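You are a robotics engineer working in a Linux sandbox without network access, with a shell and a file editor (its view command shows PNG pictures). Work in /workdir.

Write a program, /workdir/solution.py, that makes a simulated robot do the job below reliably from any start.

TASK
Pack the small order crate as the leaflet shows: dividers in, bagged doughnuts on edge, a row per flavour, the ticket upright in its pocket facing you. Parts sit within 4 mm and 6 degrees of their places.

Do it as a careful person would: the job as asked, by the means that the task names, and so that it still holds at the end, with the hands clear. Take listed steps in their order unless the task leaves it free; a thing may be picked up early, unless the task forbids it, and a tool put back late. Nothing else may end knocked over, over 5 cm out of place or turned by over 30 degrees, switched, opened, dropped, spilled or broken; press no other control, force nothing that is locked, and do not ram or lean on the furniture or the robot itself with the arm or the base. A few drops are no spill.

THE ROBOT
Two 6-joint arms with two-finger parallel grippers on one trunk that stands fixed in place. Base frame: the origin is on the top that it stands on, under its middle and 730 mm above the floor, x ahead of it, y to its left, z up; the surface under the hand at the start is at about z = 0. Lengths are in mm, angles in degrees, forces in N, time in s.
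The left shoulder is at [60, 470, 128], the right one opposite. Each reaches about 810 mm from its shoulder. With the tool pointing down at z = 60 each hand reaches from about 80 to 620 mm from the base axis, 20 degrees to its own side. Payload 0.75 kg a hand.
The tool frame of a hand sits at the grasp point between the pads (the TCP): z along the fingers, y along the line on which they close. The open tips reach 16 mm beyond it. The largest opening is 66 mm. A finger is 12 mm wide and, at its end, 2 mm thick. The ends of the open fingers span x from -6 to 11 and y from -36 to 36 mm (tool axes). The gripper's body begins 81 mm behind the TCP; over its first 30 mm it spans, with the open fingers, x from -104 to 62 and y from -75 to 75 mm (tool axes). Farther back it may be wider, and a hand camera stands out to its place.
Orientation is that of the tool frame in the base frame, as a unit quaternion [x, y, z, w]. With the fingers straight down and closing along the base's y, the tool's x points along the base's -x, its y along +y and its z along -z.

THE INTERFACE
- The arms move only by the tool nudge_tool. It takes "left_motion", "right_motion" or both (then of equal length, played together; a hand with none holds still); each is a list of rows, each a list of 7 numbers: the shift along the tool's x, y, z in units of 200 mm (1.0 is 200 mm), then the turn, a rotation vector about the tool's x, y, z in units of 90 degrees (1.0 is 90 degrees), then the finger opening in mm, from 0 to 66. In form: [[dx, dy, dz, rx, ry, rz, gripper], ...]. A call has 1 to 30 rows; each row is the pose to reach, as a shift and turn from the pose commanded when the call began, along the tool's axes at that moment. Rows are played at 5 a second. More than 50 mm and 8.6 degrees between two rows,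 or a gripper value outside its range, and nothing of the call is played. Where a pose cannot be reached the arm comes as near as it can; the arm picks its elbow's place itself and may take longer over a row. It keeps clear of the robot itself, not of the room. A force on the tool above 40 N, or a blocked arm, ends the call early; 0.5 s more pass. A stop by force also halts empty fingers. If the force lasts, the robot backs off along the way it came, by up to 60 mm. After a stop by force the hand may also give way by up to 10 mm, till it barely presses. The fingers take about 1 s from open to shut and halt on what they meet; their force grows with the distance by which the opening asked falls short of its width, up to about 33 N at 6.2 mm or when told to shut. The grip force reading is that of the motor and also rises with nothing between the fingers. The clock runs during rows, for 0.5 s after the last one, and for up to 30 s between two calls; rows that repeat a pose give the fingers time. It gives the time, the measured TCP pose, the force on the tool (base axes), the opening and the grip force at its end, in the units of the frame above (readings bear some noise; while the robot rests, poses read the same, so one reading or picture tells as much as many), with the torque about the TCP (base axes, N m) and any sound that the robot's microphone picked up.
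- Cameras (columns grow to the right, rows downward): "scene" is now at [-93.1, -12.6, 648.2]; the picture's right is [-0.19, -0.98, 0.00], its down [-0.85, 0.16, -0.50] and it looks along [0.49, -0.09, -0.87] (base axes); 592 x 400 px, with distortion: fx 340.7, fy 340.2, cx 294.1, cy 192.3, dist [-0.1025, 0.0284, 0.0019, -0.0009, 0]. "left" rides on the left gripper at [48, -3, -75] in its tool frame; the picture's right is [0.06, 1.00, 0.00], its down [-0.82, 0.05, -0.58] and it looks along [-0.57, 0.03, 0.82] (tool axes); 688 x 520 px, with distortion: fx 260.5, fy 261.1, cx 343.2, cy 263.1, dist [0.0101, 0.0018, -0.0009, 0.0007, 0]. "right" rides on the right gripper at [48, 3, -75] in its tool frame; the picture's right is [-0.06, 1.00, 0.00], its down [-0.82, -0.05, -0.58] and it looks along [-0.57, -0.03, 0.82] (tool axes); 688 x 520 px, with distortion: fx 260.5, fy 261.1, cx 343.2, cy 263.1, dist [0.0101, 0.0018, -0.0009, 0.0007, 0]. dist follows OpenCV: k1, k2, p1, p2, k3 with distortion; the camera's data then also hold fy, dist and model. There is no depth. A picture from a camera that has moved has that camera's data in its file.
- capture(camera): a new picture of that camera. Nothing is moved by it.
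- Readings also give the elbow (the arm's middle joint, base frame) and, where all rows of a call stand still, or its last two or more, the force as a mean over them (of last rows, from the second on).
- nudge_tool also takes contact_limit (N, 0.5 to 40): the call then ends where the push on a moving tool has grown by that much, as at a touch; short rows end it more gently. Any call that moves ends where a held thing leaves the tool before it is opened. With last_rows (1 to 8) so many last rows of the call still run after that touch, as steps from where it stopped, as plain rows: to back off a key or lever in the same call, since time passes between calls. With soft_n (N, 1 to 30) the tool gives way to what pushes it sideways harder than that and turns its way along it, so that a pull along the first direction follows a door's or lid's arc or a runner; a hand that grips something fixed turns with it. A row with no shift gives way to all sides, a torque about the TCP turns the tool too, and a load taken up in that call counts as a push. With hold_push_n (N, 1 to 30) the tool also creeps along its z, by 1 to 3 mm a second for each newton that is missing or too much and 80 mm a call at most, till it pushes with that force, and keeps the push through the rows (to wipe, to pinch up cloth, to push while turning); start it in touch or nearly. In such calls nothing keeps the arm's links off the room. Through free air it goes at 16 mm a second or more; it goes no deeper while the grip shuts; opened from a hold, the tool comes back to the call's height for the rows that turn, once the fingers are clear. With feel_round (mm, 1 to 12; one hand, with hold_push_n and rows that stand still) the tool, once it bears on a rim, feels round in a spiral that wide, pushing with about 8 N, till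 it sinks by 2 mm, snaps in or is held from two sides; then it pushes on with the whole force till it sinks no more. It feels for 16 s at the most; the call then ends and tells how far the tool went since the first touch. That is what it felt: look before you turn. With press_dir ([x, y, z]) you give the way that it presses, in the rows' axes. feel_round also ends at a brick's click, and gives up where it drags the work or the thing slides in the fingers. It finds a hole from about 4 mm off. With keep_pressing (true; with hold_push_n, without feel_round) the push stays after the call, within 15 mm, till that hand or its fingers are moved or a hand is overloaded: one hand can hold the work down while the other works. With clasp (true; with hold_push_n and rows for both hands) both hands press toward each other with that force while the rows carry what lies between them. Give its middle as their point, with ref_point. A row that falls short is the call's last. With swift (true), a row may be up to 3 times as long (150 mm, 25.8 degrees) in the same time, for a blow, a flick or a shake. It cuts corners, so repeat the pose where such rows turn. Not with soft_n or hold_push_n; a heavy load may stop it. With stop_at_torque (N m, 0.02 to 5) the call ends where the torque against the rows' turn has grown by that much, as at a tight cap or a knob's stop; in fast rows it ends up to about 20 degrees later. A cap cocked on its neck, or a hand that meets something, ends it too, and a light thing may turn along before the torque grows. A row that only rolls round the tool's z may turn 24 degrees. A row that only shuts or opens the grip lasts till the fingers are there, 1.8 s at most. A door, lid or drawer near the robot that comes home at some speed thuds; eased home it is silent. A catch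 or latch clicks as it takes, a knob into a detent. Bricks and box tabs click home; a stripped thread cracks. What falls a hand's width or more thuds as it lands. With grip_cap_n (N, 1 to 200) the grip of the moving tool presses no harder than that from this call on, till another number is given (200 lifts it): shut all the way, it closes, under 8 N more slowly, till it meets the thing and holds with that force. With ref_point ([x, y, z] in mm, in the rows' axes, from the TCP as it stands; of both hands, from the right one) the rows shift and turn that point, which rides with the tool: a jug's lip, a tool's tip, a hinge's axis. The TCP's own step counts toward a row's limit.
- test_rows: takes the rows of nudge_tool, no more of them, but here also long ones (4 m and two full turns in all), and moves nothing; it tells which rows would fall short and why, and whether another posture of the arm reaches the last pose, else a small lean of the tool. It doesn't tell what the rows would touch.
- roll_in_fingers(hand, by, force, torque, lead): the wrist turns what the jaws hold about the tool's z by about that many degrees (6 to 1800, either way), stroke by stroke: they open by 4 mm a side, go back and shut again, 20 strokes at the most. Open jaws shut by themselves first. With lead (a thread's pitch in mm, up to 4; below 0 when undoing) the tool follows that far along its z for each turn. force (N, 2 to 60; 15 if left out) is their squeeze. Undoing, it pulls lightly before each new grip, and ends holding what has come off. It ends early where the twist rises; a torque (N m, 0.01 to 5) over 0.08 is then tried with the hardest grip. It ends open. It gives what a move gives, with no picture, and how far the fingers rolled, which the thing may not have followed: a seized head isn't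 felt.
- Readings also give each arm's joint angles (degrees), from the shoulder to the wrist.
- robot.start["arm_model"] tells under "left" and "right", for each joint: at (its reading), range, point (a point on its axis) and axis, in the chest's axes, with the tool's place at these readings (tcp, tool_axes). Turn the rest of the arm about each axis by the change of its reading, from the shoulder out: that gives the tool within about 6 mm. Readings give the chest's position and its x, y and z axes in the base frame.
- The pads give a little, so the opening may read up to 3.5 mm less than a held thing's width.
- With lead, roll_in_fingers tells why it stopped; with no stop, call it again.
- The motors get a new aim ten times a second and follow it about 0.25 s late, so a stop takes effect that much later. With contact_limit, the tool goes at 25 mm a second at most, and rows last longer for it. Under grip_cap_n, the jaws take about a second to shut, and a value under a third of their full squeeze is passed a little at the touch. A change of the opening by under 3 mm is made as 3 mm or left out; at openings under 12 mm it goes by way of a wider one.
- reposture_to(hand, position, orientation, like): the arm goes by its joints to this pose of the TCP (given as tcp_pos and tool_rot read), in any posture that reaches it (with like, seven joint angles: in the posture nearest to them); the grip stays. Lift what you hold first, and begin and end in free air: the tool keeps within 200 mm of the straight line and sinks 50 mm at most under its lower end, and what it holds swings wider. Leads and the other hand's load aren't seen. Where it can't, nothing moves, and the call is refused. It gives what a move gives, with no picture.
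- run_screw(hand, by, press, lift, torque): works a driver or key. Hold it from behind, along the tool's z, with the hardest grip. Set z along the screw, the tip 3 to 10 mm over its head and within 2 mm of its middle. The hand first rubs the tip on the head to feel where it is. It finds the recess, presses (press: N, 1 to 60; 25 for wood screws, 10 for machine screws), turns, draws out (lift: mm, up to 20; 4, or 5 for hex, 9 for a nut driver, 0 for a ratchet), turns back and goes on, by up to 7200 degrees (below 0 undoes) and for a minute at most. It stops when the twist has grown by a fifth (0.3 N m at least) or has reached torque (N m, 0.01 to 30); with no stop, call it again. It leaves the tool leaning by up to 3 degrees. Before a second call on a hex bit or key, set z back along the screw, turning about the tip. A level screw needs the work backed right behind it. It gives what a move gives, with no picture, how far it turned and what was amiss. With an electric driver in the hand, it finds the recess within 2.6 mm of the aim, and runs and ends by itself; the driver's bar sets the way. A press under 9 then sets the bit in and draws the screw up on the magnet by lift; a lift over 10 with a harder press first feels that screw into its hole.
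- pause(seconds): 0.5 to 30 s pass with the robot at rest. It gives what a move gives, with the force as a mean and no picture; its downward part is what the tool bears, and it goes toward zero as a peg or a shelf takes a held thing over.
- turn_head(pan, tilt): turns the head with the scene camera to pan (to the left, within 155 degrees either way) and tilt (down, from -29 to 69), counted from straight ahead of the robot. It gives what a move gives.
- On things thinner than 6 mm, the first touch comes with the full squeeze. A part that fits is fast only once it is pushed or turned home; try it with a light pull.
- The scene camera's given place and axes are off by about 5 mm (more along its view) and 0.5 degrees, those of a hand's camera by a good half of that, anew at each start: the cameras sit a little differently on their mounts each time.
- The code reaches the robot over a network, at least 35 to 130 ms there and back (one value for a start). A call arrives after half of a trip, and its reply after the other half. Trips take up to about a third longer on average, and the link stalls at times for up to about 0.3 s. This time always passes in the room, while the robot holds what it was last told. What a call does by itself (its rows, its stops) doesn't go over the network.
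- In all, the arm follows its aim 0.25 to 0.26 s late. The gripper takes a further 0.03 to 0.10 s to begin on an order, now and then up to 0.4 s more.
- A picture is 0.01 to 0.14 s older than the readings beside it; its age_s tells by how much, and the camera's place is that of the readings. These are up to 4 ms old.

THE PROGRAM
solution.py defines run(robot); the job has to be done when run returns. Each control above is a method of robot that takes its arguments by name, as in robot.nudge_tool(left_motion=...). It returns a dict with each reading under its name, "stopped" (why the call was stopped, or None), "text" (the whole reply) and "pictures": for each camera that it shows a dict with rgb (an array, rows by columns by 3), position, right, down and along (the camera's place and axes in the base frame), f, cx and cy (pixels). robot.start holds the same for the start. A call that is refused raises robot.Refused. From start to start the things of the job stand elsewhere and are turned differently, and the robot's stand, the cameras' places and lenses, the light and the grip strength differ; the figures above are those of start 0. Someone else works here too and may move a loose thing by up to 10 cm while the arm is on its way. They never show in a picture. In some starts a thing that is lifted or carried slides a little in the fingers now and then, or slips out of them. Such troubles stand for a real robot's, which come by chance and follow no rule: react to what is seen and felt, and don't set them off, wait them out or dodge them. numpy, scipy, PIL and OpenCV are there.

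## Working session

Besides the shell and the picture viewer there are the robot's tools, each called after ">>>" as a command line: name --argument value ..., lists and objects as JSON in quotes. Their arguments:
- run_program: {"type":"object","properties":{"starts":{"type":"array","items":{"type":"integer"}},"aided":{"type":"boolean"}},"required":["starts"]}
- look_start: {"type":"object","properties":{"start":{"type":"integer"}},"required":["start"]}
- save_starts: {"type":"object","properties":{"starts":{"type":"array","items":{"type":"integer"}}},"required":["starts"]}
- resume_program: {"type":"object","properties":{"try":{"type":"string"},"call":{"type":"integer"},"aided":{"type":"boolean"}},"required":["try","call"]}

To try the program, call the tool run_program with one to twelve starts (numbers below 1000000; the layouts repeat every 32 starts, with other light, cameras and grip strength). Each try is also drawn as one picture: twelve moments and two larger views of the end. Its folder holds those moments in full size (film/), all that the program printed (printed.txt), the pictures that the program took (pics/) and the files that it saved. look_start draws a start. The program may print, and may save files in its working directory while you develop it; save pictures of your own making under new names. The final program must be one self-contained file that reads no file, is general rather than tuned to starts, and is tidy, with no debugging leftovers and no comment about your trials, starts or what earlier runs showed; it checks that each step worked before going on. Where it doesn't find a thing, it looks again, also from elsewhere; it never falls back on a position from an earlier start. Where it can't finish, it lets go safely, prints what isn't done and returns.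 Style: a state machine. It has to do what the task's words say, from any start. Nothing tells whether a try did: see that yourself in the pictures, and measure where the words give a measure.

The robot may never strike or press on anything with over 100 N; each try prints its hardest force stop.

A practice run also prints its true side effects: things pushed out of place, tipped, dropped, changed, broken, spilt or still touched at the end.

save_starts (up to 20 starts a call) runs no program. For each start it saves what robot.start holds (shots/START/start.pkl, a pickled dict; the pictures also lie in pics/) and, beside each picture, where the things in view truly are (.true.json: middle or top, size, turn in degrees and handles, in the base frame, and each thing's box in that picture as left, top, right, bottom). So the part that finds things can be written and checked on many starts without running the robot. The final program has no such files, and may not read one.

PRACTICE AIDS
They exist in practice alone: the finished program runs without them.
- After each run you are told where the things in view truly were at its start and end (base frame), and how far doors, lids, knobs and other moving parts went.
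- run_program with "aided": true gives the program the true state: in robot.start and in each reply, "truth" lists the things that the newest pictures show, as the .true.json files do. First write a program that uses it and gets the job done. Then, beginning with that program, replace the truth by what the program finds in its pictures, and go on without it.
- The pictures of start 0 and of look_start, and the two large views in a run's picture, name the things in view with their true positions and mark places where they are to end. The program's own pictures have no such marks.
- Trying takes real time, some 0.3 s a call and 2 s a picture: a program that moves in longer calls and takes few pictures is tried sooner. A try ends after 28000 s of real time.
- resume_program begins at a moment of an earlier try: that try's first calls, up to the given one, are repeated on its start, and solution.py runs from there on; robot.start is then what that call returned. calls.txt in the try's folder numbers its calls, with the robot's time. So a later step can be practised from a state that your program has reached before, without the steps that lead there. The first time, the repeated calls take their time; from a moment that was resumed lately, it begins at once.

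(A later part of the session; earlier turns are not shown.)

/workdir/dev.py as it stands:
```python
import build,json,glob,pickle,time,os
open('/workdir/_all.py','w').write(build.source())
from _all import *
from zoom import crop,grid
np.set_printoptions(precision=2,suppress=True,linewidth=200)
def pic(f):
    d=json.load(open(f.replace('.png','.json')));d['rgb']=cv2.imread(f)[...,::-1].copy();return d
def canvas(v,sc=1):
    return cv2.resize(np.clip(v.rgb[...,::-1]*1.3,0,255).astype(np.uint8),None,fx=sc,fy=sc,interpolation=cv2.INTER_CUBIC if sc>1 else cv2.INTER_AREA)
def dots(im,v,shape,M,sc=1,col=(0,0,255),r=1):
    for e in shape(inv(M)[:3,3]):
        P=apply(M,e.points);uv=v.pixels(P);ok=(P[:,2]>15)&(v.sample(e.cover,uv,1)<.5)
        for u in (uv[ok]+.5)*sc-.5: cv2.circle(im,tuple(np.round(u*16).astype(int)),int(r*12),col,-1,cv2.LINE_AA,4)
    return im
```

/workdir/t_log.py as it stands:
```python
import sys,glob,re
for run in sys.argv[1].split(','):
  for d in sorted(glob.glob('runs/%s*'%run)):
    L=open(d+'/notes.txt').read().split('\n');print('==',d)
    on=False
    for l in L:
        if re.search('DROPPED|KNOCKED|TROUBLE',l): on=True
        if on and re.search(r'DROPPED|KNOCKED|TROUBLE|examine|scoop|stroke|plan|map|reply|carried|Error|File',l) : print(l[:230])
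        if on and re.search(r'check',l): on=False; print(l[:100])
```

```bash
cd /workdir && cat parts/p6*.py
```

```text
# ---------------------------------------------------------------------------- the room

TALLEST, LOW = 280, 10


def cells_of(points):
    return np.clip(np.round((points[..., :2] - GRID[0, 0, :2]) / CELL).astype(int), 0, np.array(GRID.shape[:2]) - 1)


def footprint(body, pose):
    return filled(GRID.shape[:2], cells_of(apply(pose, body))[:, ::-1])


def column(x, y, radius, height):
    """A body and its pose."""
    ring = radius * np.array([(np.cos(angle), np.sin(angle), 0) for angle in np.arange(0, 360, 30) * RAD])
    return np.r_[ring, ring + Z * height], shift(x, y)


ROBOT_FEET = [column(0, 0, 58, 15), column(0, 0, 30, 700),
              *(column(x, y, *size) for x, y, _ in SHOULDERS.values() for size in ((115, 25), (80, 175)))]


def clutter_of(views, bodies):
    """How high anything but these bodies can stand on each cell, going by its outline in the views.

    Only cells that were seen bare get 0. Wide things are taken to lean back, as leaflets do, and
    walls to stand just beyond the table, except behind the robot.
    """
    heights = np.full(GRID.shape[:2], TALLEST)
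    for view in views:
        known = view["table"] > 0.5
        if view.camera == "scene":
            known |= grown(grown(view["robot"], -9), 9) > 0
            for corners in (apply(inv(view.pose) @ pose, body) for body, pose in bodies + ROBOT_FEET):
                if corners[:, 2].min() > 30:
                    known |= grown(filled(known.shape, view.pixels(corners)), 5) > 0
        view.maps["known"] = grown(known, -2).astype(np.float32)
        for height in range(0, TALLEST, LOW):
            unsure = heights > height
            clear = view.sample("known" if height else "table", view.project(GRID[unsure] + Z * height)) > 0.5
            heights[unsure] = np.where(clear, height, heights[unsure])
    rows, columns = np.nonzero(grown(grown(heights == 0, -3), 3))
    table, room = np.zeros((2, *heights.shape), bool)
    table[rows.min() + 3:rows.max() - 2, columns.min() + 3:columns.max() - 2] = True
    room[:rows.max() + 5, max(columns.min() - 4, 0):columns.max() + 5] = True
    taken = grown(grown((heights > LOW) & table, -1), 1) > 0
    rank = np.arange(len(heights))[:, None]
    depth = (rank - np.maximum.accumulate(rank * ~taken, 0)) * CELL
    limit = np.where(grown(grown(taken, -10), 14), 30 + 1.5 * depth, 130) * taken
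    bridged = cv2.morphologyEx(np.minimum(heights, np.maximum(limit, LOW)).astype(np.float32), cv2.MORPH_CLOSE, np.ones((1, 55)))
    return np.where(room, bridged * grown(grown(heights > 0, -1), 1), 1000)


class Room:
    """Tells how far balls, given as rows of x, y, z and radius, are from everything that stands about."""

    def __init__(self, clutter, bodies):
        heights = clutter.copy()
        for body, pose in bodies + ROBOT_FEET:
            heights = np.maximum(heights, footprint(body, pose) * apply(pose, body)[:, 2].max())
        self.heights = np.ceil(heights / LOW) * LOW
        self.levels = np.unique(self.heights)
        self.distances = np.stack([signed_distance(self.heights >= level) for level in self.levels], -1)
        bare = GRID[self.heights == 0][:, :2]
        self.table = bare.min(0), bare.max(0)

    def inland(self, points):
        """How far points are from the table's edge."""
        return np.minimum(points[..., :2] - self.table[0], self.table[1] - points[..., :2]).min(-1)

    def clearance(self, balls):
        aside, above = self.distances[tuple(cells_of(balls).T)], balls[:, 2:3] - self.levels
        return (off_edge(aside, above).min(1) - balls[:, 3]).min()


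def off_edge(aside, above):
    """The distance from a block, given how far a point is beside it and above it."""
    return np.where((aside > 0) & (above > 0), np.hypot(aside, above), np.maximum(aside, above))


def signed_distance(mask):
    outside, inside = (cv2.distanceTransform(part.astype(np.uint8), cv2.DIST_L2, 5) for part in (~mask, mask))
    return np.clip(np.where(mask, 0.5 - inside, outside - 0.5), -400, 400) * CELL


def finger_balls(opening):
    return np.array([(PINCH[0], side * (opening / 2 + radius), z, radius) for side in (-1, 1) for z, radius in ((13, 2), (0, 4.5), (-15, 8), (-30, 11))])


GRIPPER_BALLS = np.array([*((x, y, -98, 19) for x in (-13, 16) for y in (-56, -20, 20, 56)),
                          (-85, 0, -102, 22), (-50, 0, -115, 22), (45, 0, -92, 18),
                          *((0, side * y, z, radius) for side in (-1, 1) for y, z, radius in ((48, -68, 16), (40, -42, 11))),
                          (0, 0, -145, 36), (0, 0, -200, 38)], float)
UPPER_ARM_BALLS = np.array([(0, 0, 150, 32), (0, -38, 300, 38), (0, 38, 300, 38)], float)


def balls_at(pose, balls):
    return np.c_[apply(pose, balls[:, :3]), balls[:, 3]]


def balls_of(side, joints, load):
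    """The arm as balls; `load` holds more of them, in the tool's axes."""
    shoulder, elbow, wrist, tool = links(side, joints)
    forearm = np.c_[np.linspace(elbow[:3, 3], wrist[:3, 3], 6)[:-1], np.full(5, 32)]
    return np.r_[balls_at(shoulder, UPPER_ARM_BALLS), forearm, balls_at(tool, np.r_[GRIPPER_BALLS, load])]


def off_foot(side, balls):
    """How far balls are from the space round an arm's foot into which the robot lets no part of the gripper."""
    return (off_edge(norm(balls[:, :2] - SHOULDERS[side][:2], axis=1) - 115, balls[:, 2] - 80) - balls[:, 3]).min()


# ---------------------------------------------------------------------------- the job's parts and their places

PINCH = np.array([5.0, 0, 13])      # where the pads press, in the tool's axes
TIPS = np.array([7.6, 0, 16.5])     # between the ends of the fingers
FACE = turn(0, -90) @ shift(z=DOUGHNUT[-1, 1])
SCOOP_ROLL = 20
SAME, HALF_TURN = np.eye(4), turn(2, 180)
CARRYING_HEIGHT = 103.0             # of a carried part's foot
POCKET_FAR = -90                    # the crate's yaw when its pocket is on the far side
OPENINGS = {"scoop": 66, "drag": 20}
NO_LOAD = np.zeros((0, 4))

# A hold is a pose of the tool in a part's axes; a `square` one is exact enough for packing. `state` is the state that
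# takes it, `held` the tool's pose once it has, and `rest` the way in which the part then stands when it is put down.
Hold = namedtuple("Hold", "tool square cost state held rest")
Kind = namedtuple("Kind", "name body pieces loose_look packed_look held_shape holds turns width opening force")


class Place:
    """Where a part belongs, in the crate's axes, the height at which it enters, and how far aside it shows best."""

    def __init__(self, name, kind, pose, mouth, aside=SAME):
        self.name, self.kind, self.pose, self.mouth, self.aside = name, kind, pose, mouth, aside


def holds_at(pinch, leans, tilts=(0,), turns=(SAME, HALF_TURN), spins=(SAME,)):
    holds = []
    for side, spin, tilt, lean in product(turns, spins, tilts, leans):
        tool = side @ shift(*pinch) @ spin @ turn(0, tilt) @ turn(1, -lean) @ DOWN @ frame(-PINCH)
        holds.append(Hold(tool, tilt == 0, (lean / 35) ** 2 * (1 if lean > 0 else 2) + (tilt / 15) ** 2, "grasp", tool, SAME))
    return holds


def fallen_holds():
    """Holds on a doughnut that lies anyhow; each quarter turn that it still lacks when put down adds to the cost.

    The fingers cannot span one that lies flat or nearly so. It is scooped, best across its narrow
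    edges: one fingertip starts over its far half, the other low in front of it.
    """
    holds = []
    for angle in (0, 90, -90, 180):
        ways = holds_at((0, 0, 14), range(-45, 46, 15), (0, -12, 12))
        for tipped, side, spin in product((0, 15, 30), (SAME, HALF_TURN), (SAME, HALF_TURN)):
            tips = side @ FACE @ shift(0, 16 - tipped / 6, 7) @ turn(0, SCOOP_ROLL + tipped) @ shift(y=-33) @ DOWN @ spin
            ways.append(Hold(tips @ frame(-TIPS), False, 3 + 6 * (abs(angle) == 90), "scoop", side @ DOWN @ spin @ shift(x=-TIPS[0]), SAME))
        rest = turn(1, angle)
        holds += [Hold(rest.T @ way.tool, False, way.cost + abs(angle) / 15, way.state, rest.T @ way.held, rest) for way in ways]
    return holds


def drag_holds():
    """The fingertips over a face of a doughnut, or over an edge, from which it is likely to topple."""
    sides = [(side @ FACE, 3) for side in (SAME, HALF_TURN)] + [(turn(1, angle) @ shift(z=DOUGHNUT[-1, 2]), 18) for angle in (0, 90, -90, 180)]
    holds = []
    for (side, cost), spin, lean in product(sides, range(0, 360, 45), (0, 20, 35, 48)):
        tool = side @ shift(z=7) @ turn(2, spin) @ turn(1, -lean) @ DOWN @ frame(-TIPS)
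        holds.append(Hold(tool, False, cost + lean / 25, "drag", tool, SAME))
    return holds


def far_side(hold):
    """Which way along the tool's y a scoop goes."""
    return -np.sign(hold.tool[1, 1] * hold.tool[1, 2])


def stroke_of(part, hold):
    """The way that a scoop goes; a doughnut that is already tipped needs less of it."""
    tipped = np.arcsin(abs(hold.tool[1, 1])) / RAD - SCOOP_ROLL
    return (32 - tipped / 2) * far_side(hold) * unit((part.pose @ hold.tool)[:3, 1] * (1, 1, 0))


def scooped(hold, width):
    """The tool's pose in a scooped doughnut, which is the more askew the wider the fingers stay."""
    askew = np.interp(width, (41, 55, 58, 64), (0, 35, 35, 47)) * far_side(hold)
    return hold.held @ turn(0, askew) @ shift(z=12 * (abs(askew) < 8))


DOUGHNUT_HOLDS = holds_at((0, 0, 18), (0, 10, 20, 30, -12, -24), (0, -10, 10, -20, 20))
FALLEN_HOLDS, DRAG_HOLDS = fallen_holds(), drag_holds()
CRATE_HOLDS = [*holds_at((0, -95, 45), (0, 15, -15), turns=(SAME,), spins=(SAME, HALF_TURN)),
               *(hold._replace(cost=hold.cost + 3) for hold in holds_at((123.5, 0, 45), (0, 15, -15), spins=(turn(2, 90), turn(2, -90))))]
KINDS = {kind.name: kind for kind in (
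    Kind("crate", box(125, 100, 0, 73), CRATE_PIECES, None, None, None, CRATE_HOLDS, (SAME,), 3, 22, 200),
    Kind("divider", DIVIDER, [DIVIDER], LOOKS["divider"], LOOKS["divider"], held_card_shape(DIVIDER, "blue"),
         holds_at((-47, 0, 24), (0, 10, 20, 30)), (SAME, HALF_TURN), 4, 22, 200),
    Kind("ticket", TICKET, [TICKET], LOOKS["ticket in block"], LOOKS["ticket"], held_card_shape(TICKET, "paper"),
         holds_at((-8, 0, 19), range(0, 60, 5)), (SAME,), 2, 22, 200),
    *(Kind(name, DOUGHNUT, DOUGHNUT_PIECES, LOOKS[name], LOOKS[name], LOOKS[name].shape,
           DOUGHNUT_HOLDS, (SAME, HALF_TURN), 41, 56, 4) for name in FLAVOURS))}

# The leaflet's steps in order, each with its places in the crate's axes.
STEPS = [[Place(f"the {name} divider", KINDS["divider"], standing(x, 0, 41.3, 90), 69, shift(x=x / 2))
          for name, x in (("left", -SLOT_X), ("right", SLOT_X))],
         *([Place(f"the {name} {flavour} doughnut", KINDS[flavour], standing(x, y, 39.3, 0), 79)
            for name, y in (("near", -57), ("middle", 0), ("far", 57))] for flavour, x in zip(FLAVOURS, (-83, 0, 83))),
         [Place("the ticket", KINDS["ticket"], standing(0, 98.6, 79, 0), 73, shift(y=16))]]
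PLACES = [place for step in STEPS for place in step]


class Part:
    """A loose thing on the table."""

    def __init__(self, kind, pose):
        self.kind, self.pose = kind, pose

    @property
    def fallen(self):
        return self.pose[2, 2] < 0.999

    @property
    def foot(self):
        return min(apply(self.pose, piece)[:, 2].min() for piece in self.kind.pieces)


def load_of(kind, tool):
    """A part as balls in the tool's axes, where `tool` is the tool's pose in the part's."""
    low, high = kind.body.min(0), kind.body.max(0)
    radius = (high[2] - low[2]) / 2
    spans = [np.linspace(-half, half, int(half / radius) + 1 + (half > 0)) for half in np.maximum(high[:2] - 0.9 * radius, 0)]
    centres = apply(inv(tool), list(product(*spans, [low[2] + radius])))
    return np.c_[centres, np.full(len(centres), radius)]


def off_seat(kind, miss, slack):
    """Whether a part that misses its place by so much must be seated anew; a card is in its slots or well beside them."""
    if kind.name in FLAVOURS:
        return norm(miss[:2]) > slack or abs(miss[5]) > 5
    return abs(miss[1]) + abs(miss[5]) * RAD * kind.body[-1, 0] > 6


def rise_of(kind, pose):
    """How far a part must go up to be carried over the others."""
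    return max(CARRYING_HEIGHT - pose[2, 3] - kind.body[:, 2].min() + 30 * (kind.name == "crate"), 45)


# ---------------------------------------------------------------------------- planning

# `goal` is where the part is put; without a `place`, that is a stop on the table.
Plan = namedtuple("Plan", "cost side part hold goal place")
NO_PLAN = Plan(np.inf, None, None, None, None, None)
RELAY_COST, HOPELESS = 3.0, 40.0


def cheapest(plans):
    return min(plans, key=lambda plan: plan.cost, default=NO_PLAN)


class Planner:
    """Weighs the ways to move a part by how near they come to things and to the joints' ends.

    `failures` lists the arm, the tool's pose and the added cost of each hold that has failed.
    """

    def __init__(self, calibration, room, failures):
        self.calibration, self.room, self.failures = calibration, room, failures

    def strain(self, side, joints, load=NO_LOAD):
        slack = np.minimum(joints - JOINT_LOW, JOINT_HIGH - joints)
        if slack.min() < 0:
            return np.inf
        clearance = self.room.clearance(balls_of(side, joints + self.calibration.part(side, Calibration.ZEROS), load))
        return 2 * (ramp(slack, 14, 0) ** 2).sum() + (max(15 - clearance, 0) / 7) ** 2

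    def strain_at(self, side, tool, load=NO_LOAD):
        return self.strain(side, self.calibration.joints(side, tool), load)

    def above(self, side, tool, rise, load=NO_LOAD):
        """The cost and the pose of the tool that much higher, tipped along the arm if that is easier."""
        high, best = shift(z=rise) @ tool, (np.inf, None)
        across = unit(np.cross(high[:3, 3] - SHOULDERS[side], Z))
        for tip in (0, 10, -10, 20, -20, 30):
            if best[0] > (tip / 20) ** 2:
                tipped = high @ moved(np.r_[0, 0, 0, tip * across @ high[:3, :3]])
                best = min(best, ((tip / 20) ** 2 + self.strain_at(side, tipped, load), tipped), key=lambda pair: pair[0])
        return best

    def on_table(self, side, kind, pose, grip):
        """The cost of taking a part up, or putting it down, outside the crate."""
        tool = pose @ grip
        cost = self.strain_at(side, tool)
        if cost > HOPELESS or not within_limits(self.calibration.joints(side, shift(z=50) @ tool)):
            return np.inf
        return cost + self.above(side, tool, rise_of(kind, pose), load_of(kind, grip))[0]

    def in_crate(self, side, kind, pose, hold):
        tool = pose @ hold.tool
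        cost = self.strain_at(side, shift(z=rise_of(kind, pose)) @ tool, load_of(kind, hold.tool))
        return cost if cost > HOPELESS else cost + self.strain_at(side, tool)

    def taking(self, side, part, hold):
        """A plan with no goal yet."""
        tool = part.pose @ hold.tool
        cost = hold.cost + sum(added for other, failed, added in self.failures
                               if other == side and (abs(tool - failed) < (0.14, 0.14, 0.14, 15)).all())
        if part.fallen or hold.state == "drag":
            fingers = balls_at(tool, finger_balls(OPENINGS.get(hold.state, 46)))
            fingers[:, 2] = np.maximum(fingers[:, 2], part.foot + 16)
            steepness = tilt_of(-tool[:3, 2])
            cost += (steepness / 40) ** 2 + (max(3 - self.room.clearance(fingers), 0) / 2) ** 2 if steepness < 55 else np.inf
        if hold.state == "scoop" and cost < HOPELESS:
            roll = np.arcsin(far_side(hold) * tool[2, 1]) / RAD
            ahead = part.pose[:3, 3] + 38 * unit(stroke_of(part, hold)) + 25 * Z
            cost += ((roll - SCOOP_ROLL) / 9) ** 2 + 3 * ramp(self.room.clearance(np.r_[ahead, 28][None]), 0, -25)
        if gap(tool, frame(SHOULDERS[side])) < 220 and cost < HOPELESS:
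            read = tool_at(side, self.calibration.joints(side, tool))
            gripper = np.r_[GRIPPER_BALLS, finger_balls(OPENINGS.get(hold.state, part.kind.opening))]
            cost += HOPELESS * ramp(off_foot(side, balls_at(read, gripper)), 1, -12) ** 2
        return Plan(cost + self.on_table(side, part.kind, part.pose, hold.tool) if cost < HOPELESS else np.inf, side, part, hold, None, None)

    def takings(self, part, holds):
        plans = (self.taking(side, part, hold) for side, hold in product(SIDES, holds))
        return [plan for plan in plans if plan.cost < HOPELESS]

    def square_takings(self, part):
        return self.takings(part, [hold for hold in part.kind.holds if hold.square])

    def packing(self, takings, place, crate):
        """The best of these takings carried on into a place."""
        goals = [crate @ place.pose @ side for side in place.kind.turns]
        return cheapest(plan._replace(cost=plan.cost + self.in_crate(plan.side, place.kind, goal, plan.hold), goal=goal, place=place)
                        for plan in takings for goal in goals)

    def setting_down(self, plan, pose):
        return cheapest(plan._replace(cost=plan.cost + self.on_table(plan.side, plan.part.kind, goal, plan.hold.held), goal=goal)
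                        for goal in (pose @ side @ plan.hold.rest for side in plan.part.kind.turns))

    def onward(self, side, stop, place, crate):
        """The best next move of an arm with a doughnut at a stop."""
        if stop.fallen:
            return cheapest(self.taking(side, stop, hold) for hold in FALLEN_HOLDS if hold.state == "grasp")
        return self.packing([way for way in self.square_takings(stop) if way.side == side], place, crate)

    def relay(self, takings, place, crate):
        """The best of these takings carried on to where an arm can take the part to its place."""
        firsts = [plan for side in SIDES for plan in sorted((plan for plan in takings if plan.side == side), key=lambda plan: plan.cost)[:2]]
        space = signed_distance(self.room.heights > 0)[::6, ::6].ravel()
        spots, plans = GRID[::6, ::6].reshape(-1, 3), []
        for first, second in product(firsts, SIDES):
            stretch = sum(((norm((spots - SHOULDERS[side])[:, :2], axis=1) - 380) / 150) ** 4 for side in (first.side, second))
            carried = norm(spots - first.part.pose[:3, 3], axis=1) / (1000 if first.hold.state == "grasp" else 200)
            risk = ramp(space, 90, 50) + 2 * ramp(self.room.inland(spots), 140, 50) + carried
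            rank = np.where(space > 50, stretch + 3 * risk, np.inf)
            for k, yaw in product(np.argsort(rank)[:4], (0, 45, 90, 135)):
                plan = self.setting_down(first, standing(*spots[k, :2], 36, yaw)) if rank[k] < np.inf else NO_PLAN
                if plan.cost + risk[k] < cheapest(plans).cost:
                    plans.append(plan._replace(cost=plan.cost + risk[k] + self.onward(second, Part(place.kind, plan.goal), place, crate).cost))
        return cheapest(plans)

    def next_move(self, parts, places, crate):
        """The easiest move of the best pairing of parts and places."""
        takings = [self.square_takings(part) for part in parts]
        plans = [[self.packing(ways, place, crate) for place in places] for ways in takings]
        costs = np.array([[min(plan.cost, HOPELESS, 2 * RELAY_COST + cheapest(ways).cost) for plan in row]
                          for ways, row in zip(takings, plans)])
        i, j = min(zip(*linear_sum_assignment(costs)), key=lambda pair: plans[pair[0]][pair[1]].cost)
        if plans[i][j].cost > RELAY_COST and places[j].kind.name in FLAVOURS:
            relay = self.relay(self.takings(parts[i], DOUGHNUT_HOLDS), places[j], crate)
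            if relay.cost + RELAY_COST < plans[i][j].cost:
                return relay
        return plans[i][j]

    def dragging(self, part, lifts):
        """The best way to slide a doughnut to where it can be taken, or else into easier reach, if that beats these takings."""
        on_top = [hold for hold in DRAG_HOLDS if part.pose[2, :3] @ apply(hold.tool, TIPS) > 22]
        first, bound = cheapest(self.takings(part, on_top)), cheapest(lifts).cost
        space = signed_distance(self.room.heights > part.foot + LOW + 2)
        rim = apply(part.pose, list(product(np.linspace(-33, 33, 5), (-16, 16), np.linspace(-33, 33, 5))))
        least = min(space[tuple(cells_of(rim).T)].min() - 2, 4)
        holds = [hold for hold in (FALLEN_HOLDS if part.fallen else DOUGHNUT_HOLDS) if (part.pose @ hold.tool)[2, 2] < -0.9]
        plans = []
        for angle in range(0, 360 * (first.cost < min(bound, HOPELESS)), 30):
            for length in range(20, 150, 20):
                step = turn(2, angle) @ shift(x=length) @ turn(2, -angle)
                goal = step @ part.pose
                off_table = self.room.inland(goal[:3, 3]) < min(60, self.room.inland(part.pose[:3, 3]))
                if off_table or space[tuple(cells_of(apply(step, rim)).T)].min() < least:
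                    break
                stretch = abs(gap(goal, frame(SHOULDERS[first.side])) - 380)
                onward = min(cheapest(self.takings(Part(part.kind, goal), holds)).cost, 18 + stretch / 25)
                cost = first.cost + length / 60 + self.strain_at(first.side, goal @ first.hold.tool) + onward
                plans.append(first._replace(cost=cost, goal=goal))
        return cheapest(plan for plan in plans if plan.cost < bound)

    def righting(self, part, place, crate):
        """The best next move toward standing a fallen doughnut up."""
        lifts = self.takings(part, FALLEN_HOLDS)
        drag = self.dragging(part, lifts)
        return drag if drag.side else self.relay(lifts, place, crate)

    def freeing(self, part):
        """The best way to get a standing doughnut out of a corner."""
        return self.dragging(part, self.takings(part, DOUGHNUT_HOLDS))

    def turning(self, crate, tickets):
        """The best way to put the crate on a bare spot with its pocket on the far side."""
        hidden = footprint(crate.kind.body, crate.pose) | footprint(crate.kind.body, shift(x=35) @ crate.pose)
        bare = self.room.heights <= LOW * grown(hidden, 3)
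        spots = {}
        for yaw in (POCKET_FAR, POCKET_FAR - 7, POCKET_FAR + 7):
            outline_cells = footprint(crate.kind.body, standing(*GRID[30, 30], yaw))[:61, :61].astype(np.uint8)
            space = cv2.erode(signed_distance(~bare), outline_cells)[::2, ::2]
            rank = 7 * ramp(space, 25, 0) ** 2 + (norm(GRID[::2, ::2] - (250, -40, 0), axis=-1) / 150) ** 2 + abs(yaw - POCKET_FAR) / 10
            spots.update({(*spot, yaw): cost for spot, cost in zip(GRID[::2, ::2][rank < 7], rank[rank < 7])})
        takings, plans = self.square_takings(crate), []
        ticket_ways = [way for ticket in tickets for way in self.square_takings(ticket)]
        for spot in sorted(spots, key=spots.get)[:45:3]:
            pose = standing(*spot)
            plan = cheapest(self.setting_down(way, pose) for way in takings)
            onward = min(self.packing(ticket_ways, PLACES[-1], pose).cost, 10)
            plans.append(plan._replace(cost=plan.cost + onward + spots[spot]))
        return cheapest(plans)

    def route(self, side, start, end, load=NO_LOAD):
        """The postures through which to go from one to another."""
        def detours(joints):
            lifted = self.calibration.joints(side, shift(z=60) @ self.calibration.tool(side, joints))
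            tucked = [np.array([joints[0], *middle, joints[5]]) for middle in ((-10, 90, 0, 100), (12, 68, 0, 100))]
            return [[], [lifted]] + [[posture] for posture in tucked] + [[lifted, tucked[0]]]

        def cost(postures):
            stages = [np.linspace(a, b, int(abs(b - a).max() / 5) + 2)[1:] for a, b in zip([start] + postures, postures)]
            return sum(0.02 + self.strain(side, joints, load) for joints in np.concatenate(stages)[:-1])

        best = (cost([end]), [end])
        for first, last in product(detours(start), detours(end)):
            if best[0] > 1 + 0.004 * abs(end - start).max():
                best = min(best, (cost(first + last[::-1] + [end]), first + last[::-1] + [end]), key=lambda pair: pair[0])
        return best[1]
```

```bash
cd /workdir && cat parts/p4*.py && cat t_n.py
```

```text
# ---------------------------------------------------------------------------- the things' shapes

# The crate's origin is on the table under its middle; x runs along it, y toward the pocket.
CRATE = np.array([125.0, 96.5, 69.0])     # half length, half width, height
WALL, SLOT_X = 3.0, 41.5


def crate_walls():
    """Each wall's outward normal, its direction, its distance from the middle and its half length."""
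    return [(sign * np.eye(3)[k], np.eye(3)[1 - k], CRATE[k], CRATE[1 - k]) for k in (0, 1) for sign in (-1, 1)]


def box(half_x, half_y, low, high):
    return np.array(list(product((-half_x, half_x), (-half_y, half_y), (low, high))), float)


CRATE_PIECES = [box(*CRATE[:2], 0, WALL), *(box(*(abs(way) * half + abs(out) * WALL / 2)[:2], 0, CRATE[2]) + out * (far - WALL / 2)
                                            for out, way, far, half in crate_walls()), box(40, 3, 40, 73) + 100 * Y]


def crate_edges():
    """The rim, the feet of the walls, and the windows and ribs with the normals of their faces."""
    top, rim, feet, detail, faces = Z * CRATE[2], [], [], [], []
    for out, way, far, half in crate_walls():
        rim.append((out * far - way * half + top, out * far + way * half + top, -out))
        rim.append((out * (far - WALL) - way * (half - WALL) + top, out * (far - WALL) + way * (half - WALL) + top, out))
        feet.append((out * far - way * half, out * far + way * half, Z))
        count, pitch, width = (10, 16.05, 12.07) if out[0] else (14, 15.54, 11.66)
        for column, row, face in product((np.arange(count) - (count - 1) / 2) * pitch, range(3), (out, -out)):
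            if out[0] or abs(abs(column) - SLOT_X) > 14:
                sill = out * far + (face - out) * WALL / 2 + way * column + Z * (17 + 15.38 * row)
                side, up = way * width / 2, Z * 11.4
                detail += [(sill - side, sill + side, -face), (sill - side + up, sill + side + up, 0 * Z)]
                detail += [(sill + k * side + up / 2, sill + k * side + up, 0 * Z) for k in (-1, 1)]
                faces += [(face, face), (face, face), (face, -way), (face, way)]
    for x, sign, k in product((-SLOT_X, SLOT_X), (-1, 1), (-1, 1)):
        back, front = sign * (CRATE[1] - WALL), sign * (CRATE[1] - WALL - 7)
        for half, inward in ((6.1, -k * X), (3.9, k * X)):
            detail.append(((x + k * half, back, CRATE[2]), (x + k * half, front, CRATE[2]), inward))
            faces.append((Z, Z))
        for low, (half, face) in product(range(10, 60, 10), ((6.1, -k * X), (2.4, k * X))):
            detail.append(((x + k * half, front, low), (x + k * half, front, low + 10), 0 * Z))
            faces.append((-sign * Y, face))
    return (lines(rim, "light", "not crate"), lines(feet, "not table", "not crate", 8),
            lines(detail, "light", "not crate", 99), np.array(faces))


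CRATE_RIM, CRATE_FEET, CRATE_DETAIL, CRATE_FACES = crate_edges()


def crate_outline(eye):
    points = CRATE_FEET.points
    facing = ((abs(points[:, :2]) > CRATE[:2] - 0.1) & (eye[:2] * np.sign(points[:, :2]) > CRATE[:2] + 10)).any(1)
    return [CRATE_RIM, only(CRATE_FEET, facing)]


def crate_shape(eye):
    points = CRATE_DETAIL.points
    sight = unit(eye - points)
    facing = (np.einsum("nij,nj->ni", CRATE_FACES, sight) > [0.2, 0.02]).all(1)
    at_rim = points[:, :2] + sight[:, :2] * ((CRATE[2] - points[:, 2:]) / np.maximum(sight[:, 2:], 0.01))
    inside = (abs(points[:, :2]) < CRATE[:2] - 1).all(1)
    return crate_outline(eye) + [only(CRATE_DETAIL, facing & (~inside | (abs(at_rim) < CRATE[:2] - WALL).all(1)))]


# The tip, the inner and the outer edge of a finger as its camera sees them; y counts from the pad.
FINGER = np.array([[(10.3, -0.1, 16.55), (4.9, -0.05, 16.85), -Y],
                   [(-3.0, 0.42, 11.6), (-24.44, 6.44, -46.8), -Y],
                   [(9.44, 3.2, 13.24), (18.61, 24.07, -33.41), Y]])


def finger_shape(opening):
    finger = FINGER + np.array([1, 1, 0])[:, None] * Y * opening / 2
    edges = lines(np.r_[finger, finger * [1, -1, 1]], "bright", "nothing", 2.0)
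    return lambda eye: [edges]


# A part's origin is its middle; x runs along it, y through its faces and z up.
FLAVOURS = ("strawberry", "chocolate", "pineapple", "blueberry")
DOUGHNUT = box(36, 20.5, -36, 36)
DOUGHNUT_PIECES = [box(36, 20.5, -22, 22), box(36, 11, -36, 36)]    # the bag narrows toward its top and its foot
BUN = np.array([(radius * np.cos(angle), side * y, radius * np.sin(angle))
                for radius, y in ((34.0, 4), (31.5, 11), (25, 16), (15, 18.5)) for side in (-1, 1)
                for angle in np.arange(0, 360, 10) * RAD])
BAND_HALF_WIDTH = 10.5
BAND_WING = np.array([(0, 20.0, 20.0), (0, 19.0, 25.0), (0, 16.5, 30.7), (0, 12.0, 35.0)])
BAND_FOLD = np.r_[BAND_WING, BAND_WING[::-1] * [1, -1, 1]]
BAND_NORMALS = unit(np.cross(X, BAND_FOLD[:-1] - BAND_FOLD[1:]))
# Points of the surface with their normals.
BAND_SKIN = np.array([(point + x * X, normal) for x in (-6, 0, 6) for point, normal in zip((BAND_FOLD[1:] + BAND_FOLD[:-1]) / 2, BAND_NORMALS)])
BUN_SKIN = np.array([(point, unit(point * [1, 3, 1])) for point in BUN[::4] if abs(point[0]) > BAND_HALF_WIDTH + 4 or point[2] < 12])


def doughnut_shape(flavour):
    """The bun's silhouette and the edges of the band that is folded over its top."""
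    fold, normals, wing = BAND_FOLD, BAND_NORMALS, X * BAND_HALF_WIDTH
    sides = np.array([[(a + k * wing, b + k * wing, -k * X) for k in (-1, 1)] for a, b in zip(fold, fold[1:])])
    folds = np.array([(point - wing, point + wing, inward) for point, inward in zip(fold[1:], -normals[1:] - normals[:-1])])

    def shape(eye):
        facing = (unit(eye - fold[1:]) * normals).sum(1) > 0.05
        bun = outline(BUN, eye, "warm", 3.5)
        bare = (abs(bun.points[:, 0]) > BAND_HALF_WIDTH + 7) | (bun.points[:, 2] < -10)
        band = np.r_[sides[facing].reshape(-1, 3, 3), folds[facing[:-1] != facing[1:]]]
        return [only(bun, bare), lines(band, flavour, spacing=2.5)]
    return shape


DIVIDER, DIVIDER_HOLDER, DIVIDER_PITCH = box(92.5, 2, -38, 38), box(60, 38, -46, -20), 40.0
TICKET, TICKET_BLOCK = box(35, 1, -31, 31), box(39, 20, -39, -15)
TRAY = box(86, 95, 4, 16)


def corners(body, eye, feature, count):
    """A box's edges along y, for an eye that is near and looks along its x: all that then fix its x and z."""
    middle, across = body.mean(0), Y * body[:, 1].max() / 2
    rims, creases = [], []
    for corner in body[body[:, 1] > 0] * (1, 0, 1) if 3 * abs(eye[1]) < norm(eye) < 320 else []:
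        facing = (unit(eye - corner) * np.sign(corner - middle) > 0.05).sum()
        rims += [(corner - across, corner + across, unit(middle - corner))] * int(facing == 1)
        creases += [(corner - across, corner + across, 0 * Z)] * int(facing == 2)
    return [lines(group, name, "nothing", 2 * across[1] / count) for group, name in ((rims, feature), (creases, "light"))]


def divider_shape(eye):
    side = Y * np.sign(eye[1])
    crease = [(2 * side + (-90, 0, 38), 2 * side + (90, 0, 38), -side)] if abs(eye[1]) > 8 else []
    return [outline(DIVIDER, eye, "blue", 3), lines(crease, "light"), *corners(DIVIDER, eye, "blue", 8)]


def divider_pair_shape(eye):
    return [edges for side in (-1, 1) for edges in placed(divider_shape, shift(y=side * DIVIDER_PITCH / 2))(eye)]


def divided(crate, dividers):
    """A shape of the crate with the tops of dividers at these poses, which show even when it is full."""
    def shape(eye):
        cards = [edges for pose in dividers for edges in placed(divider_shape, pose)(eye)[:2]]
        return crate(eye) + [only(edges, edges.points[:, 2] > CRATE[2] + 9)._replace(cover="hand") for edges in cards]
    return shape


def ticket_shape(eye):
    return [outline(TICKET, eye, "paper", 2), *corners(TICKET, eye, "paper", 8)]


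def ticket_in_block_shape(eye):
    block = outline(TICKET_BLOCK, eye, "wood", 3)
    crossing = block.points + (eye - block.points) * (block.points[:, 1:2] / (block.points[:, 1:2] - eye[1] + 1e-9))
    hidden = (block.points[:, 1] * eye[1] < 0) & (abs(eye[1]) > 1) & (abs(crossing) < TICKET[-1] + 2).all(1)
    return [*(only(edges, edges.points[:, 2] > -13) for edges in ticket_shape(eye)),
            only(block, ~hidden), corners(TICKET_BLOCK, eye, "wood", 10)[1]]


def held_card_shape(body, feature):
    """A card as the camera of the hand that holds it sees it: a strip, of which mainly the ends tell."""
    return lambda eye: [outline(body, eye, feature, 16), corners(body, eye, feature, 10)[0]]


def tray_shape(eye):
    return [outline(TRAY, eye, "not table", 5, "not crate")]


from dev import *
import sys
class Run:
    def __init__(s,run):
        s.dir=glob.glob(f'runs/{run}*')[0];s.L=pickle.load(open(s.dir+'/log.pkl','rb'))
        fs=[f for f in sorted(glob.glob(s.dir+'/pics/*.png'),key=lambda f:int(os.path.basename(f).split('_')[0])) if not os.path.basename(f).startswith('000')]
        caps=[(l[1],l[3]['camera']) for l in s.L if l[0]=='call' and l[2]=='capture']
        s.files={};k=0
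        for n,c in caps:
            while k<len(fs) and c not in os.path.basename(fs[k]): k+=1
            if k<len(fs): s.files[n]=(c,fs[k]);k+=1
        s.bal={}
    def view(s,n):
        c,f=s.files[n]
        if c not in s.bal:
            s.bal[c]=Balance()
            for cc,ff in [x for x in s.files.values() if x[0]==c][:8]: s.bal[c].correct(pic(ff)['rgb'])
        v=View(c,pic(f),s.bal[c])
        for l in s.L:
            if l[0]!='call' and l[1]==n: v.pose,v.doubt=l[3],l[4]
        return v
    def notes(s,n=None,what=None): return [l for l in s.L if l[0]!='call' and (n is None or l[1]==n) and (what is None or l[0]==what)]
    def overlay(s,n,sc=1):
        v=s.view(n);im=canvas(v,sc)
        for l in s.notes(n):
            if not l[5]: continue
            P=l[5][0]
            if l[0]=='crate': dots(im,v,crate_shape,P,sc,(255,0,255))
            elif l[0]=='held': dots(im,v,KINDS[l[7]].held_shape,P,sc,(0,255,255))
            elif l[0] in('part','check'): dots(im,v,(KINDS[l[7]].loose_look if l[0]=='part' else KINDS[l[7]].packed_look).shape,inv(v.pose)@P,sc,(255,0,0))
        cv2.putText(im,str(n),(5,20),0,.7,(0,255,255),2)
        return im
    def truth(s,n): 
        T=None
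        for l in s.L:
            if l[0]=='call' and l[1]<=n: T=l[4].get('truth',T)
        return T
    def reply(s,n): return [l for l in s.L if l[0]=='call' and l[1]==n][0][4]
def true_pose(t):
    n = t["name"]
    if "order crate" in n: return standing(*t["centre"][:2], 0, t["yaw"]) @ shift(y=-3.5)
    return standing(*t["centre"], t["yaw"] + 90 * n.endswith("divider"))
if __name__=='__main__':
    R=Run(sys.argv[1]);sc=float(os.environ.get('SC',1))
    grid([R.overlay(int(n),sc) for n in sys.argv[2:]],int(os.environ.get('C',2)))
```

```bash
cd /workdir && export OMP_NUM_THREADS=1 OPENBLAS_NUM_THREADS=1 && python t_log.py 044_start114 | tail -32 | cut -c1-200; python t_n.py 044_start114 418 422 437 429; cat parts/p3*.py | sed -n 90,249p
```

```text
== runs/044_start114
MAPS = {
    "light": lambda v, r, b, top: np.log(v.rgb.mean(2) + 15) * 4,
    "bright": lambda v, r, b, top: top / 60,
    "nothing": lambda v, r, b, top: 0 * top,
    "table": lambda v, r, b, top: ramp(r, -0.05, -0.16) * ramp(b, 0.12, 0.0) * ramp(top, 25, 40),
    "not table": lambda v, r, b, top: 1 - v["table"],
    "blue": lambda v, r, b, top: ramp(b - r, 0.3, 0.8) * ramp(r, 0, -0.15),
    "warm": lambda v, r, b, top: ramp(r - b, 0.1, 0.7) * ramp(top, 25, 40),
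    "bun": lambda v, r, b, top: ramp(b, -0.15, -0.45) * ramp(r, -0.05, 0.05) * ramp(r, 0.42, 0.28) * ramp(top, 45, 70),
    "strawberry": lambda v, r, b, top: ramp(r, 0.5, 1.0) * ramp(b, 0.45, 0.25),
    "chocolate": lambda v, r, b, top: (ramp(r + b / 2, 0.03, 0.22) * ramp(r, 0.8, 0.6) * ramp(b, 0.2, 0.05)
                                       * ramp(top, 135, 105) * ramp(top, 18, 30)),
    "pineapple": lambda v, r, b, top: ramp(b, -0.75, -1.5) * ramp(r, 0.45, 0.3),
    "blueberry": lambda v, r, b, top: ramp(b, 0.2, 0.55) * ramp(r, 0, 0.25),
    "dough": lambda v, r, b, top: v["bun"] * (1 - v["pineapple"]),
    "wood": lambda v, r, b, top: ramp(r, 0.1, 0.28) * ramp(r, 0.8, 0.65) * ramp(b, -0.1, -0.28) * ramp(b, -1.0, -0.8),
    "paper": lambda v, r, b, top: np.log(v.rgb.min(2) + 15) * 3,
    "coloured": lambda v, r, b, top: ramp(np.hypot(r, b), 0.3, 0.5),
    "robot": lambda v, r, b, top: grown(grown((top < 48) & (np.hypot(r, b) < 0.25), -3), 6),
    "hand": lambda v, r, b, top: v["robot"],
    "not crate": lambda v, r, b, top: np.maximum(v["hand"], grown(v["coloured"] > 0.5, 2)),
}

# ---------------------------------------------------------------------------- fitting shapes to pictures

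# Points on edges of a shape, the edges' directions, the directions in which `feature` is higher
# (zero: either way) and the map that tells where they may be hidden.
Edges = namedtuple("Edges", "points along inward feature cover")
Fit = namedtuple("Fit", "pose doubt score share")


def lines(segments, feature, cover="robot", spacing=5.0):
    """Edges from (start, end, inward) triples."""
    start, end, inward = np.moveaxis(np.asarray(segments, float).reshape(-1, 3, 3), 1, 0)
    counts = np.maximum(1, np.round(norm(end - start, axis=1) / spacing)).astype(int)
    which = np.repeat(np.arange(len(counts)), counts)
    share = (np.arange(len(which)) - (np.cumsum(counts) - counts)[which] + 0.5) / counts[which]
    return Edges(start[which] + share[:, None] * (end - start)[which], unit(end - start)[which], inward[which], feature, cover)


def outline(corners, eye, feature, spacing=5.0, cover="robot"):
    """The silhouette of the convex body with these corners."""
    middle = corners.mean(0)
    ahead = unit(middle - eye)
    right = unit(np.cross(ahead, [0.3, 0.9, 0.1]))
    sight = (corners - eye) @ np.array([right, np.cross(ahead, right), ahead]).T
    hull = cv2.convexHull((1000 * sight[:, :2] / np.maximum(sight[:, 2:], 1)).astype(np.float32), returnPoints=False)
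    start = corners[hull[:, 0]]
    end = np.roll(start, 1, 0)
    shortening = np.maximum(norm(np.cross(unit(end - start), unit(start + end - 2 * eye)), axis=1), 0.01)
    return lines(np.stack([start, end, unit(middle - (start + end) / 2)], 1), feature, cover, spacing / shortening)


def only(edges, keep):
    return Edges(*(part[keep] for part in edges[:3]), *edges[3:])


def placed(shape, pose):
    """A shape in the axes in which its pose is given."""
    axes = pose[:3, :3].T
    return lambda eye: [Edges(apply(pose, edges.points), edges.along @ axes, edges.inward @ axes, *edges[3:])
                        for edges in shape(apply(inv(pose), eye))]


def find_edges(view, edges, pose, reach):
    """Seeks each edge within `reach` pixels across its expected place.

    Gives, for the points in sight, the offsets found, the edges' strengths (0 to 1), how the
    expected places depend on the pose, and those points' edges.
    """
    points = apply(pose, edges.points)
    at = view.pixels(points)
    seen = (points[:, 2] > 15) & (view.sample(edges.cover, at, 1) < 0.5) & (abs(at - view.size / 2) < view.size / 2 - 4).all(1)
    edges, points, at = only(edges, seen), points[seen], at[seen]
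    across = unit(view.pixels(points + edges.along @ pose[:3, :3].T) - at)[:, ::-1] * [-1, 1]
    side = np.sign(((view.pixels(points + edges.inward @ pose[:3, :3].T) - at) * across).sum(1))[:, None]
    steps = np.arange(-reach - 1, reach + 1.1, 0.5)
    comb = at[:, None] + steps[:, None] * across[:, None]
    profile, hidden = view.sample(edges.feature, comb), view.sample(edges.cover, comb, 1) > 0
    slope = profile[:, 4:] - profile[:, :-4]
    slope = np.where(side == 0, abs(slope), slope * side) * ~(hidden[:, 4:] | hidden[:, :-4])
    steps = steps[2:-2]
    best = (np.minimum(slope, 0.7) + 0.1 * slope - 0.25 * abs(steps) / reach).argmax(1).clip(1, len(steps) - 2)
    before, peak, after = (slope[np.arange(len(best)), best + k] for k in (-1, 0, 1))
    offset = steps[best] + 0.5 * np.clip(0.5 * (before - after) / np.minimum(before - 2 * peak + after, -1e-6), -1, 1)
    gain = across * view.focal / points[:, 2:]
    pull = np.c_[gain, -(gain * points[:, :2]).sum(1) / points[:, 2]] @ pose[:3, :3]
    return offset, ramp(peak, 0.1, 0.4), np.c_[pull, np.cross(edges.points, pull) * RAD], edges


def tailored(view, shape, pose):
    """The edges of a shape that show clearly at this pose (in the camera's axes), moved to where they show."""
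    clear = []
    for edges in shape(inv(pose)[:3, 3]):
        offset, strength, slopes, edges = find_edges(view, edges, pose, 8)
        way = slopes[:, :3] / norm(slopes[:, :3], axis=1, keepdims=True) ** 2
        clear.append(only(edges._replace(points=edges.points + offset[:, None] * way), strength > 0.6))
    return lambda eye: clear


def track(sights, shape, pose, guess, weight, reaches):
    """Pulls a pose onto the edges, held to `guess` with `weight`.

    A sight is a view with the matrix that takes the pose into its camera's axes.
    """
    for reach in reaches:
        found = [find_edges(view, edges, seen @ pose, reach)[:3] for view, seen in sights for edges in shape(inv(seen @ pose)[:3, 3])]
        offset, strength, slopes = (np.concatenate(part) for part in zip(*found))
        drift, step = between(guess, pose), np.zeros(6)
        for _ in range(4):
            miss = offset - slopes @ step
            trust = strength / (1 + (miss / (0.3 * reach)) ** 2) ** 2 / (1 + 0.6 * reach) ** 2
            known = slopes.T @ (slopes * trust[:, None]) + weight
            step = np.linalg.solve(known, slopes.T @ (trust * offset) - weight @ drift)
        pose = pose @ moved(step)
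    match = strength * np.exp(-(miss / (0.5 * reach)) ** 2)
    score = (match - 0.25).sum() - 0.5 * (drift + step) @ weight @ (drift + step)
    return Fit(pose, inv(known), score, match.sum() / max(len(match), 10))


def fit(view, shape, guess, doubt, rough=None, rounds=2):
    """The best pose, in the camera's axes, of a shape that is expected at `guess` with `doubt`.

    A shape is a function from the eye's place, in the shape's axes, to a list of Edges.
    Rounds of random starts are drawn in turn from the doubt and from near the best pose so far;
    then that pose is slid along its length, which only its ends tell.
    """
    sights, weight, random = [(view, np.eye(4))], inv(doubt), np.random.default_rng(0)
    slopes = np.concatenate([find_edges(view, edges, guess, 2)[2] for edges in shape(inv(guess)[:3, 3])])
    blur = np.sqrt(((slopes @ doubt) * slopes).sum() / max(len(slopes), 1))
    reaches = [reach for reach in (24, 14, 8, 5, 3) if reach <= max(2 * blur, 5)]
    fine = (7, 5, 3, 2, 2) if blur > 3 else (3, 2, 2)
    best = track(sights, shape, guess, guess, weight, (*reaches[:-2], *fine))

    def best_of(poses):
        return max([best] + [track(sights, shape, pose, guess, weight, fine) for pose in poses], key=lambda f: f.score)

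    for k in range(rounds):
        centre, scale = (best.pose, 0.3) if k % 3 else (guess, 1)
        starts = [track(sights, rough or shape, centre @ moved(change), guess, weight, reaches)
                  for change in random.multivariate_normal(np.zeros(6), doubt * scale, 10)]
        best = best_of(start.pose for start in sorted(starts, key=lambda start: -start.score)[:3])
    span = 2.5 * np.sqrt(doubt[0, 0])
    slides = np.linspace(-span, span, max(10, int(span / 2)) * (rounds > 0))
    return best_of(best.pose @ shift(x=slide) for slide in slides)


def locate(view, shape, guess, doubt, rough=None, rounds=2):
    """Like `fit`, but with both poses in the base frame and the camera's own doubt added."""
    guess = inv(view.pose) @ guess
    lever = carry(inv(guess))
    found = fit(view, shape, guess, doubt + lever @ view.doubt @ lever.T, rough, rounds)
    return found._replace(pose=view.pose @ found.pose)


def on_table(sigma, sigma_yaw, sigma_height=0.5, along=1):
    """The doubt, in level axes, about a thing whose tilt is known; it is `along` times as great along its length."""
    return spread(along * sigma, sigma, sigma_height, 0.3, 0.3, sigma_yaw)
```

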